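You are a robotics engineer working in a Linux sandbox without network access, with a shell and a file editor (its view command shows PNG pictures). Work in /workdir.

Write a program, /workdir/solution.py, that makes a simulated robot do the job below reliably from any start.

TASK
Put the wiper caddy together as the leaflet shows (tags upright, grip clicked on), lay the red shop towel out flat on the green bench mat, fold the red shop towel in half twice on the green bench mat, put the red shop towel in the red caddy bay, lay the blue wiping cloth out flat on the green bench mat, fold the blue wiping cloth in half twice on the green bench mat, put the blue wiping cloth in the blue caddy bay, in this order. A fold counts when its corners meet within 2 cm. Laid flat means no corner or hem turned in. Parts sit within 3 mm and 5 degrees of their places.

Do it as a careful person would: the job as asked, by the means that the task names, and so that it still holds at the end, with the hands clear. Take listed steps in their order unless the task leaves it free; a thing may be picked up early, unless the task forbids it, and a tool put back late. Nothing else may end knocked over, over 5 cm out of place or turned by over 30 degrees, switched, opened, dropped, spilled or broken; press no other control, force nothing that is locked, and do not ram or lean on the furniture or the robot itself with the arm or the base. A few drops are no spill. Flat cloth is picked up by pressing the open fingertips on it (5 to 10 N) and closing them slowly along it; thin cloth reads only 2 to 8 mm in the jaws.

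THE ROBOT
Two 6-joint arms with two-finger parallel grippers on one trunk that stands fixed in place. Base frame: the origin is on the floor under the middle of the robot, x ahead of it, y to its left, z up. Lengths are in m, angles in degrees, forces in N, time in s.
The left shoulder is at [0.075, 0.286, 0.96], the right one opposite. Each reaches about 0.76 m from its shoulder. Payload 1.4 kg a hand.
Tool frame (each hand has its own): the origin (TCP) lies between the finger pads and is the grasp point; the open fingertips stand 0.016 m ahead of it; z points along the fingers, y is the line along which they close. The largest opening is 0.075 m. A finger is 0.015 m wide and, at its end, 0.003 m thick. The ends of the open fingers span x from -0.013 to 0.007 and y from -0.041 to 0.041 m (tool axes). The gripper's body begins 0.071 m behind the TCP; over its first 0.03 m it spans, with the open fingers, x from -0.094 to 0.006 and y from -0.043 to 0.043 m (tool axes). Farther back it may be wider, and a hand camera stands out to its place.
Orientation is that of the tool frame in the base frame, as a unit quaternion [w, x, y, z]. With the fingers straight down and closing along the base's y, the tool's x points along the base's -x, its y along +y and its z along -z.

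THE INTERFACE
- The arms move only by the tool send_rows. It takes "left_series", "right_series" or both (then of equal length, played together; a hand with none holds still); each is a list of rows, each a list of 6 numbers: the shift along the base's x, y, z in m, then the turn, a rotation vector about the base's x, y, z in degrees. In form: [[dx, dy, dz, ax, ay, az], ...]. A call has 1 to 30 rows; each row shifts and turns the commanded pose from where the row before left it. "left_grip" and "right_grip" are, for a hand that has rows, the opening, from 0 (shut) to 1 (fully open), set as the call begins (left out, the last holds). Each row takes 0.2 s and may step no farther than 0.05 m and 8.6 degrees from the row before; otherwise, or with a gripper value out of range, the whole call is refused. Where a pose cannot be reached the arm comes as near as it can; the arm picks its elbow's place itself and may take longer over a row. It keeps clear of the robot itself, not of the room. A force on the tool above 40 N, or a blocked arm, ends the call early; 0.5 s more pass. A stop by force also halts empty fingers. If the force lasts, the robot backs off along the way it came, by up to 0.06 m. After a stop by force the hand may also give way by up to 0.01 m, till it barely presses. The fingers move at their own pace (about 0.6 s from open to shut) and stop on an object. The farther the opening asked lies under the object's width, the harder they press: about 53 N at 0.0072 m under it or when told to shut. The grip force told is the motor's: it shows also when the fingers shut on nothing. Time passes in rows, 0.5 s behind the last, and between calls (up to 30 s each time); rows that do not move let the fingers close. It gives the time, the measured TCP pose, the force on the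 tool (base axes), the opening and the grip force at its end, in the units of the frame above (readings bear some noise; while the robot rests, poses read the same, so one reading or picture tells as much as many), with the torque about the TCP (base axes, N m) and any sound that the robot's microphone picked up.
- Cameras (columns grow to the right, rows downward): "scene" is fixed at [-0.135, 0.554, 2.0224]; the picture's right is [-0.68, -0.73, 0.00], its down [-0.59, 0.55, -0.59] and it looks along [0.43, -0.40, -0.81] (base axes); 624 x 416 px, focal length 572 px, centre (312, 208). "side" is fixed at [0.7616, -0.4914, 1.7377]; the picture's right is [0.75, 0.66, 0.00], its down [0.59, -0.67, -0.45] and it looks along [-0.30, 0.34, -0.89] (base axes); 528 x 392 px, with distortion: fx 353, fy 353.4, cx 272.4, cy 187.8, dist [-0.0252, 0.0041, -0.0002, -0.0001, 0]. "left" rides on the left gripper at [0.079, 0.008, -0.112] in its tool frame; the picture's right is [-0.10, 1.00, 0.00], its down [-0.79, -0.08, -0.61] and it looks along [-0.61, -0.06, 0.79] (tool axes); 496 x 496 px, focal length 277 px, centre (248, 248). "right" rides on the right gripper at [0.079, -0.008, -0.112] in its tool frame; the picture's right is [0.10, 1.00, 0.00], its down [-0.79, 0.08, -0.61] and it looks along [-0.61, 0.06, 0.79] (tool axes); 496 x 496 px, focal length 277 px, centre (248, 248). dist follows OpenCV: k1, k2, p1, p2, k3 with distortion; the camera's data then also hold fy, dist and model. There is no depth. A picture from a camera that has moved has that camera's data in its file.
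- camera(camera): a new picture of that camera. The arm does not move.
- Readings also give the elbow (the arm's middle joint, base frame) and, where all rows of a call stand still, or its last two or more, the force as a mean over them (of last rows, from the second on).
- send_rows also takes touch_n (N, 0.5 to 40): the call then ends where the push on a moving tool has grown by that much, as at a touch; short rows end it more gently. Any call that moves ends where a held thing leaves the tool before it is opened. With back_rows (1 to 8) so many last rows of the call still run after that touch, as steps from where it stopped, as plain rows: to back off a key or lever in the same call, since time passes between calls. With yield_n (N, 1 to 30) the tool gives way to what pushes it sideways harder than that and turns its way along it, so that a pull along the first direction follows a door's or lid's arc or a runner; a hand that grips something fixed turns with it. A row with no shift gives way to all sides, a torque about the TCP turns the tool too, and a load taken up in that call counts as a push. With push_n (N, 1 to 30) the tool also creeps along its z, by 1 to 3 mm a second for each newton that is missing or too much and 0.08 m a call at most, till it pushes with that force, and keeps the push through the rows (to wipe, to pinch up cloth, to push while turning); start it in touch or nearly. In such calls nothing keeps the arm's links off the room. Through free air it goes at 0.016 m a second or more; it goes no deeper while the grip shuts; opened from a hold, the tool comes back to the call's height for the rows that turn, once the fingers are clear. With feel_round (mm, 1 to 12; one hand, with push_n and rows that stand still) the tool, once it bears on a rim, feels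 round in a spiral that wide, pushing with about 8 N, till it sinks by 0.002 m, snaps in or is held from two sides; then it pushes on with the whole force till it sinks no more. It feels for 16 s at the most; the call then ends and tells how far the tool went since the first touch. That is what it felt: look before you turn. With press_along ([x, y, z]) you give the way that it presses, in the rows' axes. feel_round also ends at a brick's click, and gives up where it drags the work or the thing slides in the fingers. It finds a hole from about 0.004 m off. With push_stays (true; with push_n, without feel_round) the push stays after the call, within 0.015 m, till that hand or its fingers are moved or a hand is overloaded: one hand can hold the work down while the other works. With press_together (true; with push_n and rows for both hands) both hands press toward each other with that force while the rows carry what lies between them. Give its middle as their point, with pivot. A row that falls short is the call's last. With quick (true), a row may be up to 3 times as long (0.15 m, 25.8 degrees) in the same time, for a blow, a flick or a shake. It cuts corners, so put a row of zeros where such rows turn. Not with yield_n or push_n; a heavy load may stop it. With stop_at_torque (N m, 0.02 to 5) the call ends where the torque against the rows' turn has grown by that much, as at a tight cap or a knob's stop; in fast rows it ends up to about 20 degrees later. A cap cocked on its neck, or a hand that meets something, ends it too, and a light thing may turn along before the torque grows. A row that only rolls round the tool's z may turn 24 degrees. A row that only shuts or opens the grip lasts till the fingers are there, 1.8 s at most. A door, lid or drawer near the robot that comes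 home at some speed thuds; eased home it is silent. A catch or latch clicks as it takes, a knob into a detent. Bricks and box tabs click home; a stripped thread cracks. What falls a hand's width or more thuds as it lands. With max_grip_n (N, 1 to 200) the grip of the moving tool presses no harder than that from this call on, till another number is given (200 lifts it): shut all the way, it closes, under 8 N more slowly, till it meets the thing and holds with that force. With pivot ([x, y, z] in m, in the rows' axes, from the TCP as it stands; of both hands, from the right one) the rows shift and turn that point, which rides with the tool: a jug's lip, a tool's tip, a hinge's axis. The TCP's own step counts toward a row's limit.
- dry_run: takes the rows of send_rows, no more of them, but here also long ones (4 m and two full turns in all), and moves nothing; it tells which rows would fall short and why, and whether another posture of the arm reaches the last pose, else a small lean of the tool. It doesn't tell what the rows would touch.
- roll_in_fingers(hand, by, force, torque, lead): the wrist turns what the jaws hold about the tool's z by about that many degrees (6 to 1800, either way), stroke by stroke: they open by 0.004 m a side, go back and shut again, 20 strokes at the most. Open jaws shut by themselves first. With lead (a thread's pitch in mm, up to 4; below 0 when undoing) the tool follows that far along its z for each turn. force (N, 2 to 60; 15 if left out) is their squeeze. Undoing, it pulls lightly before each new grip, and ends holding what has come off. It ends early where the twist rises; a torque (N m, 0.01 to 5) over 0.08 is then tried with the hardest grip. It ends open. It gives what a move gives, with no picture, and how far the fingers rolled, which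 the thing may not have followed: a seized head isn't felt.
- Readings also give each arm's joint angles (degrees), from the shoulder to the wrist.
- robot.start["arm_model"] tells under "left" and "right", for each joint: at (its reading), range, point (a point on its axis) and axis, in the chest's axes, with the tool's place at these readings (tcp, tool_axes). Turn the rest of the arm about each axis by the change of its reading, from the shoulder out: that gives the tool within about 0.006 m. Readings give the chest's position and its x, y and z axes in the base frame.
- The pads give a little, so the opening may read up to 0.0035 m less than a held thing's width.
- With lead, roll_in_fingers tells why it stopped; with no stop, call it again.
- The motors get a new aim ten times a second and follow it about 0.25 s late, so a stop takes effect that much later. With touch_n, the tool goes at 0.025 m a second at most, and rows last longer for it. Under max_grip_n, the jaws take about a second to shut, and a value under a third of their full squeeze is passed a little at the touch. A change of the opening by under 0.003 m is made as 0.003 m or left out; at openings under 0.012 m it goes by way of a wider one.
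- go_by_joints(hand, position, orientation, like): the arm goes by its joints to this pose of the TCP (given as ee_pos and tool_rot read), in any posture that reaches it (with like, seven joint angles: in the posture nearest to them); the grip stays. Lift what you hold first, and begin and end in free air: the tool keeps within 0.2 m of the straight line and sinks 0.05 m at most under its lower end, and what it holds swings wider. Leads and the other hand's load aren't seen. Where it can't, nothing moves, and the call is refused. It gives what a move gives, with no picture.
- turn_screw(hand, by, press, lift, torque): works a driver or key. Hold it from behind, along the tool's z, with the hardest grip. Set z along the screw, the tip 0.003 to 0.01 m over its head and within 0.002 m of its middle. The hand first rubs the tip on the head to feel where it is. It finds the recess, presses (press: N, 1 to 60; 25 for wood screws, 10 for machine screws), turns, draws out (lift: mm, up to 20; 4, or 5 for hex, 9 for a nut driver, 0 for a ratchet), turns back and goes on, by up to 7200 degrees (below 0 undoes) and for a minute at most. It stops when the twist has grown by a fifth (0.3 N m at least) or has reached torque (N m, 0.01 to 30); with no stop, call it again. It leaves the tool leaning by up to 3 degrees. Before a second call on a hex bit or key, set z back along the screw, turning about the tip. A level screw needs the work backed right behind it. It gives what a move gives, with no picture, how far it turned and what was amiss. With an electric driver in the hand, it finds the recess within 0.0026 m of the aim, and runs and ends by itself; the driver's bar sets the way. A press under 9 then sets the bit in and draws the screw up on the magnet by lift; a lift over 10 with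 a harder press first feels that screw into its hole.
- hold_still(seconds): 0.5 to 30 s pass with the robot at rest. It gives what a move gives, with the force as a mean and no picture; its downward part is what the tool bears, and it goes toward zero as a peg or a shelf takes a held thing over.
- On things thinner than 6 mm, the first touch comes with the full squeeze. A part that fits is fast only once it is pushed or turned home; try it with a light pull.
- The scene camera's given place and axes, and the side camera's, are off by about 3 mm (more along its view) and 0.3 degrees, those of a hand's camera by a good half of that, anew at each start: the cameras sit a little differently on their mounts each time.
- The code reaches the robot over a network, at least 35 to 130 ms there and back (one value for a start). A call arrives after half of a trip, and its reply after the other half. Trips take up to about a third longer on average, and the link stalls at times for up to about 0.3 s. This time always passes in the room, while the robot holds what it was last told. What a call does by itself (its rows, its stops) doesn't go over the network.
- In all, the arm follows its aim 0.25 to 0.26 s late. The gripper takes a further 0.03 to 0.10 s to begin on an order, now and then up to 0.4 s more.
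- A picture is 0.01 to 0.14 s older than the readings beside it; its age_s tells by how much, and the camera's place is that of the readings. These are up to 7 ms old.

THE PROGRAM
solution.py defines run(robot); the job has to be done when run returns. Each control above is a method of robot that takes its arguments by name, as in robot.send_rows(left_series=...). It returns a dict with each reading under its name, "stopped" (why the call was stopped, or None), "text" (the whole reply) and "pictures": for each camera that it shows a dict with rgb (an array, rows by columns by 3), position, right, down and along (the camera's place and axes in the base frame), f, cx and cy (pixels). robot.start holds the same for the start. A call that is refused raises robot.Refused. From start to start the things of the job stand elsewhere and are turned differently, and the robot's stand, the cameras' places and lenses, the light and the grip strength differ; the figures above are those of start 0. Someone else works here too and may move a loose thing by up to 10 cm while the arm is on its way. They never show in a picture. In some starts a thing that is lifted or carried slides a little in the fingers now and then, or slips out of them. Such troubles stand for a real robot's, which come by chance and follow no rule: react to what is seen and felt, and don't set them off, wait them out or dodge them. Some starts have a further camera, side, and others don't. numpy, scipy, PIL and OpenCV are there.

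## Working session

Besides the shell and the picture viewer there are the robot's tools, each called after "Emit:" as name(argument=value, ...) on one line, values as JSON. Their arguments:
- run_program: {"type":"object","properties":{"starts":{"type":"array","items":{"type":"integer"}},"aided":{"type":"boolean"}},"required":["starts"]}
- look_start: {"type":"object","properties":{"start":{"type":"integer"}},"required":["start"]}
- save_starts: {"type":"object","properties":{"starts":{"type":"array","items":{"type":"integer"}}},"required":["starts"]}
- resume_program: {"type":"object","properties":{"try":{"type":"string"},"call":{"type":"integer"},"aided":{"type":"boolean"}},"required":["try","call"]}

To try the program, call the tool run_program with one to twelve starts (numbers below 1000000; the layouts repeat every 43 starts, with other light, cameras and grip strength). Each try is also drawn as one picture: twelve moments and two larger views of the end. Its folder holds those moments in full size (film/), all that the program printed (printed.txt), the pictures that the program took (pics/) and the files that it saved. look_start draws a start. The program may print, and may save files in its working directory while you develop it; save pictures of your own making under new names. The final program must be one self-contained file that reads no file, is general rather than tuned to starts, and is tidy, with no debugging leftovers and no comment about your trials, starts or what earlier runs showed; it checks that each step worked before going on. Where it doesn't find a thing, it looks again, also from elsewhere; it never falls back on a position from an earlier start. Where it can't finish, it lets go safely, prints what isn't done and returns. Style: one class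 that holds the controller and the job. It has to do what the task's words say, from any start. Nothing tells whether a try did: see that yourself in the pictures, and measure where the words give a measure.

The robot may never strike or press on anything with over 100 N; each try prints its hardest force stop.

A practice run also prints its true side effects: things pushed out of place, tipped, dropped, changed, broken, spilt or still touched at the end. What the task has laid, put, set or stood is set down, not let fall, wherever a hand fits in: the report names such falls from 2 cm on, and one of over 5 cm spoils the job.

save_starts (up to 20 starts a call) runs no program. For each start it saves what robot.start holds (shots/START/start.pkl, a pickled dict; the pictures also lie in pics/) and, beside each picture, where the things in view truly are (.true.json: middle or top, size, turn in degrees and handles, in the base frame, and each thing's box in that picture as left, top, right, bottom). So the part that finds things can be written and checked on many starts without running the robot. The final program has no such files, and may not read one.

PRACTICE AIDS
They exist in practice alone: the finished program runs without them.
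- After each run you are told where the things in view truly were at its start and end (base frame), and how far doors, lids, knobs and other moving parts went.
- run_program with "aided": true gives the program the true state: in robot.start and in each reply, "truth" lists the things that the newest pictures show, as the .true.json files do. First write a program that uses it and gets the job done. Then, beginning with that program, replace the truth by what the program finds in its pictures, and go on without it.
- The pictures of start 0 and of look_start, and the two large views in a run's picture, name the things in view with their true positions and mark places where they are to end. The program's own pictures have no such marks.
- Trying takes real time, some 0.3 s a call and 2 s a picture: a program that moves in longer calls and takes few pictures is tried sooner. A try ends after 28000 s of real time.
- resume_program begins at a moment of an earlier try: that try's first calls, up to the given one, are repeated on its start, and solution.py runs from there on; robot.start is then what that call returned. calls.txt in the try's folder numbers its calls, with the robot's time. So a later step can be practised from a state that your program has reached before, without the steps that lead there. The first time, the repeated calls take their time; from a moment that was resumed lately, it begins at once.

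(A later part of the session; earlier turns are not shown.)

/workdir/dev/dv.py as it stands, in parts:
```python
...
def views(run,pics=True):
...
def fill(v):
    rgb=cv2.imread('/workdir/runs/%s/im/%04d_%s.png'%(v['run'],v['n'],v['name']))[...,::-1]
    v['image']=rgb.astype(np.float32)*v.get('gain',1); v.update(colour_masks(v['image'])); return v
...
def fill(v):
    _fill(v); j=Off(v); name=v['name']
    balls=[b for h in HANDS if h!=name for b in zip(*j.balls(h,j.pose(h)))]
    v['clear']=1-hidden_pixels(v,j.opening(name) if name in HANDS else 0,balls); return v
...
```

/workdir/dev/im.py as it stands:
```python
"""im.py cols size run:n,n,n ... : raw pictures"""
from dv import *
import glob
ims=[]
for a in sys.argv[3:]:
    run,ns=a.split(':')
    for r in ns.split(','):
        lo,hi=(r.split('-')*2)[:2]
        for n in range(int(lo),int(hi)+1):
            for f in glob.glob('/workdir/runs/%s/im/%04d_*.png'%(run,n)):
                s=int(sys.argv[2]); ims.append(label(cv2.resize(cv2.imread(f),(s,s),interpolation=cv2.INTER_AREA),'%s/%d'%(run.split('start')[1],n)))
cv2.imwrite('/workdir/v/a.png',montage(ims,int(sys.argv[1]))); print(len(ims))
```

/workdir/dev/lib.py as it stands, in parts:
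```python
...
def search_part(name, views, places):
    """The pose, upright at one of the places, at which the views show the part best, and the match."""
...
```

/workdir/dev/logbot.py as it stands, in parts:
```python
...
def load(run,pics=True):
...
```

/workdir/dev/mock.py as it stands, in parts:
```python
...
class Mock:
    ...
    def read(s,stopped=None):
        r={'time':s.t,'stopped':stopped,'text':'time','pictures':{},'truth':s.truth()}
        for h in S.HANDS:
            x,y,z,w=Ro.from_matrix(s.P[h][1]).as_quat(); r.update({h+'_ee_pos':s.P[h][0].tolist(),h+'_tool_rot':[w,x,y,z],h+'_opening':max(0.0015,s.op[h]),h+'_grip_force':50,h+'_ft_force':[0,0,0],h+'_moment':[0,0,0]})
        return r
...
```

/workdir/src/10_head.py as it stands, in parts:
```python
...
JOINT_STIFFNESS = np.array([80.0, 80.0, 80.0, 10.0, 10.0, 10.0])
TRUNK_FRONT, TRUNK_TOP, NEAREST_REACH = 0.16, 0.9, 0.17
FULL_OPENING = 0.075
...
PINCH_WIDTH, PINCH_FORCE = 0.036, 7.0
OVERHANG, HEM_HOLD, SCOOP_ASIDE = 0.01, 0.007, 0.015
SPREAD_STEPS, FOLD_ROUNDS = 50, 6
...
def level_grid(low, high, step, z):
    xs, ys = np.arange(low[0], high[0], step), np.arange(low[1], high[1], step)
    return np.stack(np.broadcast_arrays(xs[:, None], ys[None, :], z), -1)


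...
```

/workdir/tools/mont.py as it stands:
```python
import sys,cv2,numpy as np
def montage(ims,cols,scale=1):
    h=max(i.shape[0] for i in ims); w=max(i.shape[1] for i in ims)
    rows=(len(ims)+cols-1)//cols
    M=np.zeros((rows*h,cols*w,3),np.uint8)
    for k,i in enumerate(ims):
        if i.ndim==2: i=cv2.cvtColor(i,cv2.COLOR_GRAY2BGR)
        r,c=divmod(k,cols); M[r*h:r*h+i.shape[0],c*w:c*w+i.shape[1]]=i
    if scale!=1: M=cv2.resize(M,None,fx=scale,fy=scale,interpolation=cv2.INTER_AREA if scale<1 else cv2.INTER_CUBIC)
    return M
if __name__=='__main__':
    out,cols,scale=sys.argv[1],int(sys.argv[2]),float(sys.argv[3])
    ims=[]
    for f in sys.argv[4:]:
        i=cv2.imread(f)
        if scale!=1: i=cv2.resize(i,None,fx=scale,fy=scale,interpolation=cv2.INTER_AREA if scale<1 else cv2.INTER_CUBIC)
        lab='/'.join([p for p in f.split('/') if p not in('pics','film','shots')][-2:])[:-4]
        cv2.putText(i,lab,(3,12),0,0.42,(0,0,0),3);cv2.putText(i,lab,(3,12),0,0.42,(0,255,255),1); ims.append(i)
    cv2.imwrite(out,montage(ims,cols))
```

```bash
cd /workdir; sed -n '/GRASP blue/,/MARK dropped/p' runs/045_start46/dev.txt | grep -E 'GRASP|REPORT|INHAND|STOP|>>' | cut -c1-190 | head -30; grep -B3 INSPECT runs/045_start54/dev.txt | grep look | cut -d' ' -f1 | tr '\n' ' '
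```

```text
GRASP blue tag 63 0 -5 0 0.033600000000000005 0 0.019
REPORT 149 blue tag true [ 185. -205.    2.] yaw 25 tilt 1 caddy [0. 0.]
REPORT 153 blue tag true [-3.  0. 59.] yaw 0 tilt 0 caddy [0. 0.] belief [ 1.4  0.9 58.1] [-0.2 -0.2  0.1]
REPORT 156 blue tag true [-1.  4. 44.] yaw 0 tilt 12 caddy [0. 0.] belief [-5.5  5.5 43.3] [ 0.3 11.6 -0.1]
REPORT 158 blue tag true [ 0. -1. 29.] yaw 1 tilt 0 caddy [0. 0.] belief [ 4.3  2.9 27.8] [-0.3 -0.8  2.1]
REPORT 159 blue tag true [ 0. -1. 29.] yaw 1 tilt 0 caddy [0. 0.] belief [ 4.3  2.9 27.8] [-0.3 -0.8  2.1]
INHAND blue tag [0.51, 0.51] (array([-0.8, -0.4,  1.6]), array([ 0.4, -0.5,  0.2])) (array([-0.8, -0.4,  1.6]), array([ 0.4, -0.4,  0.2]))
REPORT 170 blue tag true [-1.  1. 56.] yaw 0 tilt 1 caddy [-12.   1.] belief [-0.4  3.2 56.7] [ 0.3  0.  -0. ]
REPORT 173 blue tag true [ 0.  5. 40.] yaw 0 tilt 13 caddy [-12.   1.] belief [-6.4  5.1 42.5] [-0.3 12.2 -0.1]
REPORT 175 blue tag true [ 1.  0. 26.] yaw 1 tilt 1 caddy [-12.   1.] belief [ 1.9  1.9 27.1] [-0.4 -0.2  2.3]
REPORT 176 blue tag true [ 1.  0. 26.] yaw 1 tilt 1 caddy [-12.   1.] belief [ 1.9  1.9 27.1] [-0.4 -0.2  2.3]
INHAND blue tag [0.49, 0.49] (array([-0.3, -0.3, -6.1]), array([0.6, 1.4, 0.1])) (array([-0.3, -0.3, -6.2]), array([0.6, 1.4, 0.1]))
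REPORT 187 blue tag true [ 1. -0. 55.] yaw 0 tilt 1 caddy [-26.   4.] belief [ 0.9  2.7 55.9] [-0.  -0.   0.2]
REPORT 190 blue tag true [ 1.  3. 41.] yaw 0 tilt 12 caddy [-26.   4.] belief [-5.2  3.3 43.3] [ 0.1 11.6 -0. ]
REPORT 192 blue tag true [ 1. -0. 26.] yaw 1 tilt 1 caddy [-26.   4.] belief [ 1.4  1.4 27. ] [-0.6 -0.1  2.1]
REPORT 193 blue tag true [ 1. -0. 26.] yaw 1 tilt 1 caddy [-26.   4.] belief [ 1.4  1.4 27. ] [-0.6 -0.1  2.1]
INHAND blue tag [0.5, 0.5] (array([-0.9, -0.3, -5.1]), array([0.4, 1.5, 0.1])) (array([-0.9, -0.3, -5.1]), array([0.4, 1.6, 0.1]))
REPORT 204 blue tag true [-0.  1. 54.] yaw 0 tilt 1 caddy [-37.   6.] belief [-0.2  1.9 55.3] [-0.1 -0.   0.3]
REPORT 207 blue tag true [ 0.  6. 42.] yaw 0 tilt 13 caddy [-37.   6.] belief [-5.6  5.9 44.1] [-0.1 11.9 -0.2]
REPORT 209 blue tag true [ 1.  1. 26.] yaw 1 tilt 1 caddy [-37.   6.] belief [ 1.7  0.6 26.7] [-0.9 -0.5  2.1]
REPORT 210 blue tag true [ 1.  1. 26.] yaw 1 tilt 1 caddy [-37.   6.] belief [ 1.7  0.6 26.7] [-0.9 -0.5  2.1]
INHAND blue tag [0.48, 0.48] (array([-0.4, -0.3, -0.2]), array([0.8, 0.9, 0.4])) (array([-0.4, -0.3, -0.2]), array([0.8, 0.9, 0.4]))
REPORT 275 blue tag true [-107.  194.  -35.] yaw 2 tilt 90 caddy [-49.   8.]
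36 38 48 50 60 62 72 74 
```

```bash
cd /workdir; for s in 022_start1 022_start11; do grep -m1 -B4 -A3 'left the tool' runs/$s/dev.txt | grep -v look | cut -c1-170; grep 'REPORT.*grip' runs/$s/dev.txt | tail -1; echo; done; grep -m1 -B2 'left the tool' runs/045_start50/dev.txt | cut -c1-250; grep -c 'left the tool' runs/04[2-6]*/dev.txt | grep -v ':0'; cd dev; python3 im.py 4 400 045_start54:48,50 045_start49:114,115
```

```text
82 move_on 4r 1s t=113 | r [334.1, -270.6, 26.2] e[0.4, 0.5, 3.6] F[-2.9, 1.1, 1.3] op 39.2/0  
83 take_part 1r 1s t=114 | r [335.0, -270.7, 27.2] e[1.5, 0.4, 4.8] F[-0.2, -0.8, 0.8] op 24.3/54  
REPORT 84 grip true [  30. -315.  -74.] yaw 80 tilt 0 caddy [0. 0.]
85 take_part 4r 2s t=115 | r [330.0, -270.9, 46.6] e[-3.7, 0.5, -10.7] F[-1.8, -0.3, -0.5] op 24.3/54  
86 fly 17r 2s t=117 | r [314.8, -264.5, 141.5] e[347.6, -223.3, 101.1] F[-0.1, 0.5, -0.8] op 0.0/39  STOP stopped in row 4 (right hand): the held thing left the tool; the
    >> ['stopped in row 4 (right hand): the held thing left the tool; the commanded pose is now the measured one']
89 move_on 72r 12s t=134 | r [-28.0, -38.7, 32.5] e[4.4, -0.3, 7.1] F[-0.9, -0.7, 0.2] op 0.0/40  
90 set_on_mat 1r 1s t=135 | r [-27.9, -38.7, 32.5] e[4.6, -0.4, 7.1] F[-0.4, 0.3, -0.7] op 38.1/0  
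REPORT 149 grip true [-2. -4. 14.] yaw 0 tilt 1 caddy [0. 0.] belief [-2.7 -5.5 11.9] [-0.9  0.1 -0.2]

159 move_on 20r 6s t=209 | r [-56.3, -202.1, 101.1] e[1.9, 1.0, 11.9] F[0.3, 0.0, 9.1] op 2.9/53  
REPORT 160 red tag true [ 1. -1. 13.] yaw 0 tilt 53 caddy [-0. -0.] belief [ 0.6 -0.9 27.1] [-0.3 -0.1 -0. ]
REPORT 161 red tag true [ 1. -1. 13.] yaw 0 tilt 53 caddy [-0. -0.] belief [ 0.6 -0.9 27.1] [-0.3 -0.1 -0. ]
162 fit_in 5r 3s t=211 | r [-57.6, -200.7, 124.3] e[-0.6, 0.9, -1.6] F[-0.2, 0.3, -0.3] op 2.9/53  
163 fly 7r 3s t=212 | r [-76.1, -206.8, 243.3] e[17.7, 7.9, -71.3] F[2.1, 0.1, 0.4] op 0.0/41  STOP stopped in row 4 (right hand): the held thing left the tool; the comma
    >> ['heard: thud', 'stopped in row 4 (right hand): the held thing left the tool; the commanded pose is now the measured one']
REPORT 107 grip true [-1. -0. -0.] yaw 0 tilt 0 caddy [-0. -0.]

350 press 7r 4s t=598 | l [-11.6, 126.5, 20.5] e[14.0, -6.6, 21.0] F[1.3, -0.7, 8.8] op 36.0/0 | r [-5.4, -118.3, 22.4] e[14.2, 7.4, 20.1] F[0.6, 0.8, 7.6] op 36.0/0  
351 pinch 1r 5s t=600 | l [-12.2, 127.0, 20.1] e[13.1, -6.1, 20.4] F[1.0, -1.0, 8.5] op 1.7/46 | r [-5.3, -118.6, 22.4] e[14.2, 7.1, 20.0] F[-0.8, -0.4, 8.4] op 6.7/33  
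352 pinch 3r 5s t=601 | l [-12.2, 129.7, 50.1] e[-0.8, 2.4, -0.7] F[-0.9, 1.1, 0.5] op 1.7/46 | r [-6.6, -121.8, 47.0] e[-2.0, -4.3, -4.0] F[0.3, 0.1, -0.6] op 0.3/0  STOP stopped in row 3 (right hand): the held thing left the tool; the commanded pos
runs/042_start18/dev.txt:10
runs/042_start2/dev.txt:2
runs/043_start19/dev.txt:2
runs/043_start25/dev.txt:4
runs/044_start0/dev.txt:4
runs/044_start1/dev.txt:2
runs/044_start16/dev.txt:2
runs/044_start18/dev.txt:2
runs/044_start19/dev.txt:2
runs/044_start25/dev.txt:2
runs/044_start28/dev.txt:2
runs/044_start3/dev.txt:6
runs/045_start49/dev.txt:2
runs/045_start50/dev.txt:2
runs/046_start103/dev.txt:4
runs/046_start86/dev.txt:2
4
```

View /workdir/v/a.png

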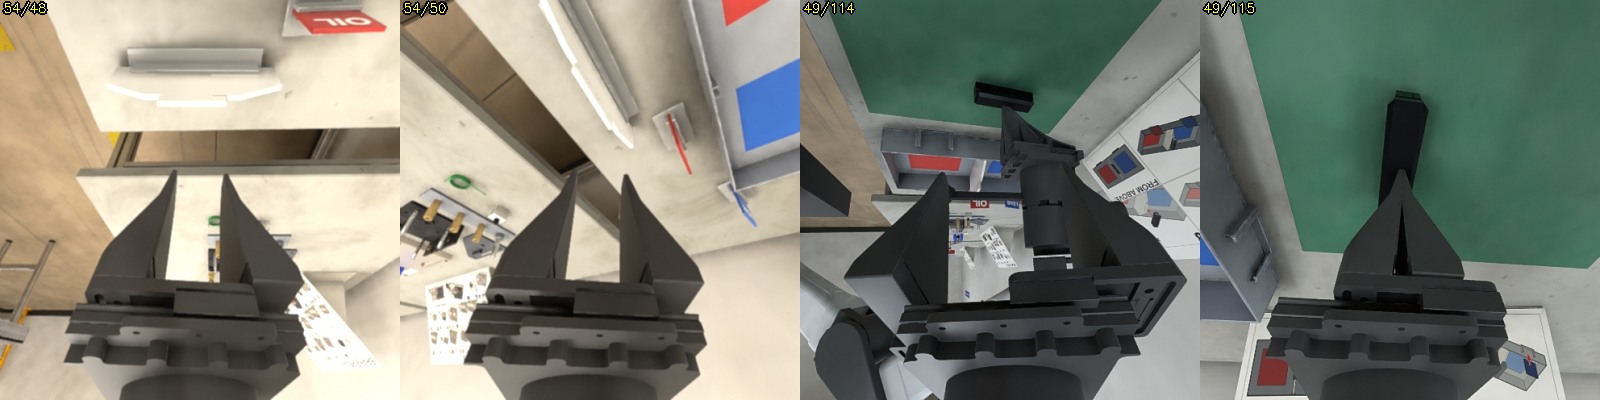

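```bash
cd /workdir/dev; cat dv.py; python3 - <<'E'
from logbot import load
L=load('/workdir/runs/045_start46',False)
T={}
for e in L:
    for t in e[3].get('truth') or []: T[t['name']]=t
for k,v in T.items():
    if any(w in k for w in ('tag','grip','divider','stand')): print({a:b for a,b in v.items() if 'box' not in a})
E
cat mock.py | head -50
```

```text
import sys,pickle,cv2,numpy as np
sys.path.insert(0,'/workdir/dev'); sys.path.insert(0,'/workdir/tools')
from lib import *
from mont import montage
from logbot import load
np.set_printoptions(precision=4,suppress=True,linewidth=200)
def views(run,pics=True):
    out={}
    with open('/workdir/runs/%s/views.pkl'%run,'rb') as f:
        while True:
            try: v=pickle.load(f)
            except Exception: break
            out[v['n']]=v
    for v in out.values(): v['run']=run; v['gain']=next((u['gain'] for u in out.values() if u['name']==v['name'] and u.get('gain') is not None),1)
    if pics:
        for v in out.values(): fill(v)
    return out
def fill(v):
    rgb=cv2.imread('/workdir/runs/%s/im/%04d_%s.png'%(v['run'],v['n'],v['name']))[...,::-1]
    v['image']=rgb.astype(np.float32)*v.get('gain',1); v.update(colour_masks(v['image'])); return v
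def bgr(im): return np.ascontiguousarray(np.clip(im,0,255).astype(np.uint8)[...,::-1])
def label(i,t,y=12):
    cv2.putText(i,t,(3,y),0,0.42,(0,0,0),3);cv2.putText(i,t,(3,y),0,0.42,(0,255,255),1); return i
class Off(CaddyJob):
    def __init__(s,v):
        s.bench=v['bench']; s.caddy=v['caddy']; s.v=v
        s.play={h:np.zeros(6) for h in HANDS}; s.error={h:np.zeros(len(ERROR_SPREAD)) for h in HANDS}
    def pose(s,h): return s.v['hands'][h][0]
    def opening(s,h): return s.v['hands'][h][1]
_fill=fill
def fill(v):
    _fill(v); j=Off(v); name=v['name']
    balls=[b for h in HANDS if h!=name for b in zip(*j.balls(h,j.pose(h)))]
    v['clear']=1-hidden_pixels(v,j.opening(name) if name in HANDS else 0,balls); return v
def true(v,name,key='centre'): return np.array(v['truth'][name][key])-np.array(v['truth']['green bench mat']['top'])+MAT_TOP*Z
NAME = {'red': 'red shop towel', 'blue': 'blue wiping cloth'}
{'name': 'divider', 'centre': [0.416, -0.297, 0.786], 'size': [0.192, 0.005, 0.084], 'yaw': -91.0, 'tilt': 0, 'foot_top_z': [0.744, 0.828]}
{'name': 'red tag', 'centre': [0.317, -0.192, 0.779], 'size': [0.06, 0.004, 0.07], 'yaw': -1.0, 'tilt': 0, 'foot_top_z': [0.744, 0.814]}
{'name': 'blue tag', 'centre': [0.414, 0.0, 0.744], 'size': [0.06, 0.004, 0.07], 'yaw': 1.0, 'tilt': 90, 'foot_top_z': [0.742, 0.746]}
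{'name': 'carry grip', 'centre': [0.416, -0.297, 0.827], 'size': [0.09, 0.024, 0.026], 'yaw': -91.0, 'tilt': 0, 'foot_top_z': [0.814, 0.84]}
{'name': 'divider stand', 'centre': [0.36, -0.46, 0.753], 'size': [0.16, 0.044, 0.026], 'yaw': -4.0, 'tilt': 0, 'foot_top_z': [0.74, 0.766]}
{'name': 'first tag stand', 'centre': [0.521, -0.458, 0.753], 'size': [0.07, 0.044, 0.026], 'yaw': -16.0, 'tilt': 0, 'foot_top_z': [0.74, 0.766]}
{'name': 'second tag stand', 'centre': [0.749, -0.405, 0.753], 'size': [0.07, 0.044, 0.026], 'yaw': 25.0, 'tilt': 0, 'foot_top_z': [0.74, 0.766]}
"""kinematic mock: python3 dev/mock.py [start]"""
import sys,os,pickle,shutil,numpy as np,cv2,time
sys.path.insert(0,'/workdir'); import solution as S
from scipy.spatial.transform import Rotation as Ro
class Refused(Exception): pass
class Mock:
    Refused=Refused
    def __init__(s):
        s.st=pickle.load(open('/workdir/shots/0/start.pkl','rb')); s.t=0; s.P={}; s.op={h:0.075 for h in S.HANDS}
        for h in S.HANDS:
            w,x,y,z=s.st[h+'_tool_rot']; s.P[h]=(np.array(s.st[h+'_ee_pos']),Ro.from_quat([x,y,z,w]).as_matrix())
        s.mount={h:S.compose(S.inverse(s.P[h]),S.CaddyJob.given_camera(s.st['pictures'][h])) for h in S.HANDS}
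        s.rng=np.random.default_rng(0); s.k=0; s.draw(); s.start=dict(s.read(),pictures={c:s.pic(c) for c in s.st['pictures']})
    def draw(s):
        s.map=np.full((1600,1200,3),170,np.uint8)
        def poly(p,c): cv2.fillPoly(s.map,[((np.array(p)+[0.425,0.8])*1000).astype(np.int32)],c)
        sq=np.array([[1,1],[-1,1],[-1,-1],[1,-1]])
        poly(sq*0.165,(50,120,90)); poly(sq*S.PATCH_HALF+[0.04-0.097,-0.305],(190,50,50)); poly(sq*S.PATCH_HALF+[0.04+0.097,-0.305],(60,100,200))
        c=(170,60,60) if int(sys.argv[1] if len(sys.argv)>1 else 0)%2==0 else (60,100,190)
        if s.k==0: poly(sq*0.07+s.rng.normal(0,0.02,(4,2))+[-0.06,0.33],c)
        else: poly(sq*0.13@S.turn(S.Z,s.rng.normal(0,20)/s.k**2)[:2,:2]+s.rng.normal(0,0.03,(4,2))/s.k**3,c)
    def pic(s,c):
        p=dict(s.st['pictures'][c]); cam=S.compose(s.P[c],s.mount[c]) if c in S.HANDS else S.CaddyJob.given_camera(p)
        p['position']=cam[0]; p['right'],p['down'],p['along']=cam[1].T; H,W=p['rgb'].shape[:2]
        v={'camera':cam,'focus':np.array([p['f']]*2),'centre':np.array([p['cx'],p['cy']])-0.5,'lens':np.array(p.get('dist',[0,0])[:2],float)}
        g=S.on_plane(v,np.dstack(np.meshgrid(np.arange(W),np.arange(H))),0.743)
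        p['rgb']=cv2.GaussianBlur(cv2.remap(s.map,((g[...,:2]+[0,0.8])*1000).astype(np.float32),None,1,borderValue=(150,150,150)),(0,0),0.7); return p
    def truth(s):
        return [dict(name=n,centre=[0.4,0,0.75],top=[0.425,0,0.742],own_corners=[[0.4,0,0.75]]*4,lies_open=0.5,yaw=0,tilt=0) for n in ('green bench mat','red shop towel','blue wiping cloth','divider','red tag','blue tag','carry grip')]
    def read(s,stopped=None):
        r={'time':s.t,'stopped':stopped,'text':'time','pictures':{},'truth':s.truth()}
        for h in S.HANDS:
            x,y,z,w=Ro.from_matrix(s.P[h][1]).as_quat(); r.update({h+'_ee_pos':s.P[h][0].tolist(),h+'_tool_rot':[w,x,y,z],h+'_opening':max(0.0015,s.op[h]),h+'_grip_force':50,h+'_ft_force':[0,0,0],h+'_moment':[0,0,0]})
        return r
    def camera(s,camera): return {'pictures':{camera:s.pic(camera)},'truth':s.truth()}
    def hold_still(s,seconds): s.t+=seconds; return s.read()
    def send_rows(s,**k):
        laid=False
        for h in S.HANDS:
            rows=k.get(h+'_series',[]); assert len(rows)<=30
            if h+'_grip' in k:
                assert rows; laid|=s.op[h]==0 and k[h+'_grip']>0 and s.P[h][0][2]<0.78; s.op[h]=k[h+'_grip']*0.075
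            for r in rows:
                f=3 if k.get('quick') else 1
                assert S.length(r[:3])<=0.05*f and S.length(r[3:])<=8.6*f
                s.P[h]=S.nudged(s.P[h],np.r_[r[:3],np.radians(r[3:])])
            if rows: n=len(rows)
        if laid: s.k+=1; s.draw()
        s.t+=0.6+0.2*n; return s.read()
d='/tmp/mock/x_start%s'%(sys.argv[1] if len(sys.argv)>1 else 0); shutil.rmtree(d,True); os.makedirs(d); os.chdir(d)
```

```bash
cd /workdir; sed -i 's/^TRUNK_FRONT, TRUNK_TOP, NEAREST_REACH = 0.16, 0.9, 0.17/&\nSTEADY_ELBOW = np.radians(47)/; s/^OVERHANG, HEM_HOLD, SCOOP_ASIDE = 0.01, 0.007, 0.015/OVERHANG, HEM_HOLD, HEM_STEP, SCOOP_ASIDE = 0.01, 0.007, 0.012, 0.015/' src/10_head.py; cat src/[1-8]*.py > dev/lib.py; cd dev; cat > t37.py <<'E'
from dv import *
import lib,glob,re,time
lib.say=lambda *a:None
T={'g4':lambda r,g,b:4*np.log(g),'b5':lambda r,g,b:5*np.log(b),'gb6':lambda r,g,b:3*np.log(g*b),'b7':lambda r,g,b:7*np.log(b)}
for d in sorted(glob.glob('/workdir/runs/045_*'))[int(sys.argv[1])::2]:
    run=d.split('/')[-1]; V=views(run,False); L=open(d+'/dev.txt').read().split('\n')
    out=[]
    for i,l in enumerate(L):
        if l.startswith('INSPECT divider'):
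            ns=[int(x.split()[0]) for x in L[:i] if ' look ' in x][-2:]
            p=np.array([float(x) for x in re.search(r'\[(.*?)\]',l).group(1).split()])
            vs=[fill(V[n]) for n in ns]; o=[]
            for k,f in T.items():
                for v in vs: v['divider']=f(*np.moveaxis(cv2.GaussianBlur(v['image'],(0,0),0.8)+25,2,0))
                m=search_part('divider',vs,level_grid(p-0.012,p+0.012,0.003,0.006).reshape(-1,3))[1]
                q=p+[0.05,0.05,0]
                m2=search_part('divider',vs,level_grid(q-0.012,q+0.012,0.003,0.006).reshape(-1,3))[1]
                o.append('%.2f/%.2f'%(m,m2))
            out.append(' '.join(o))
    print(run[-2:],' | '.join(out))
E
python3 t37.py 0 > /tmp/o0 & python3 t37.py 1 >/tmp/o1; wait; cat /tmp/o0 /tmp/o1
```

```text
43 0.50/0.12 0.60/0.14 0.65/0.15 0.71/0.16
45 0.42/0.19 0.56/0.23 0.57/0.25 0.65/0.27
47 0.55/0.22 0.67/0.26 0.70/0.27 0.76/0.29
49 0.64/0.12 0.72/0.13 0.76/0.15 0.80/0.16
51 0.56/0.24 0.68/0.28 0.71/0.30 0.77/0.33
53 0.60/0.17 0.71/0.20 0.75/0.22 0.79/0.24
44 0.64/0.21 0.75/0.23 0.78/0.25 0.82/0.26
46 0.65/0.18 0.74/0.22 0.78/0.24 0.82/0.26
48 0.60/0.11 0.73/0.12 0.76/0.13 0.81/0.15
50 0.57/0.20 0.67/0.24 0.70/0.25 0.75/0.28
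52 0.50/0.25 0.56/0.29 0.61/0.31 0.65/0.34
54 0.22/0.15 0.22/0.17 0.25/0.17 0.26/0.19 | 0.25/0.16 0.47/0.15 0.44/0.16 0.58/0.18 | 0.19/0.12 0.21/0.15 0.23/0.14 0.24/0.17 | 0.22/0.18 0.22/0.18 0.24/0.20 0.25/0.20
```

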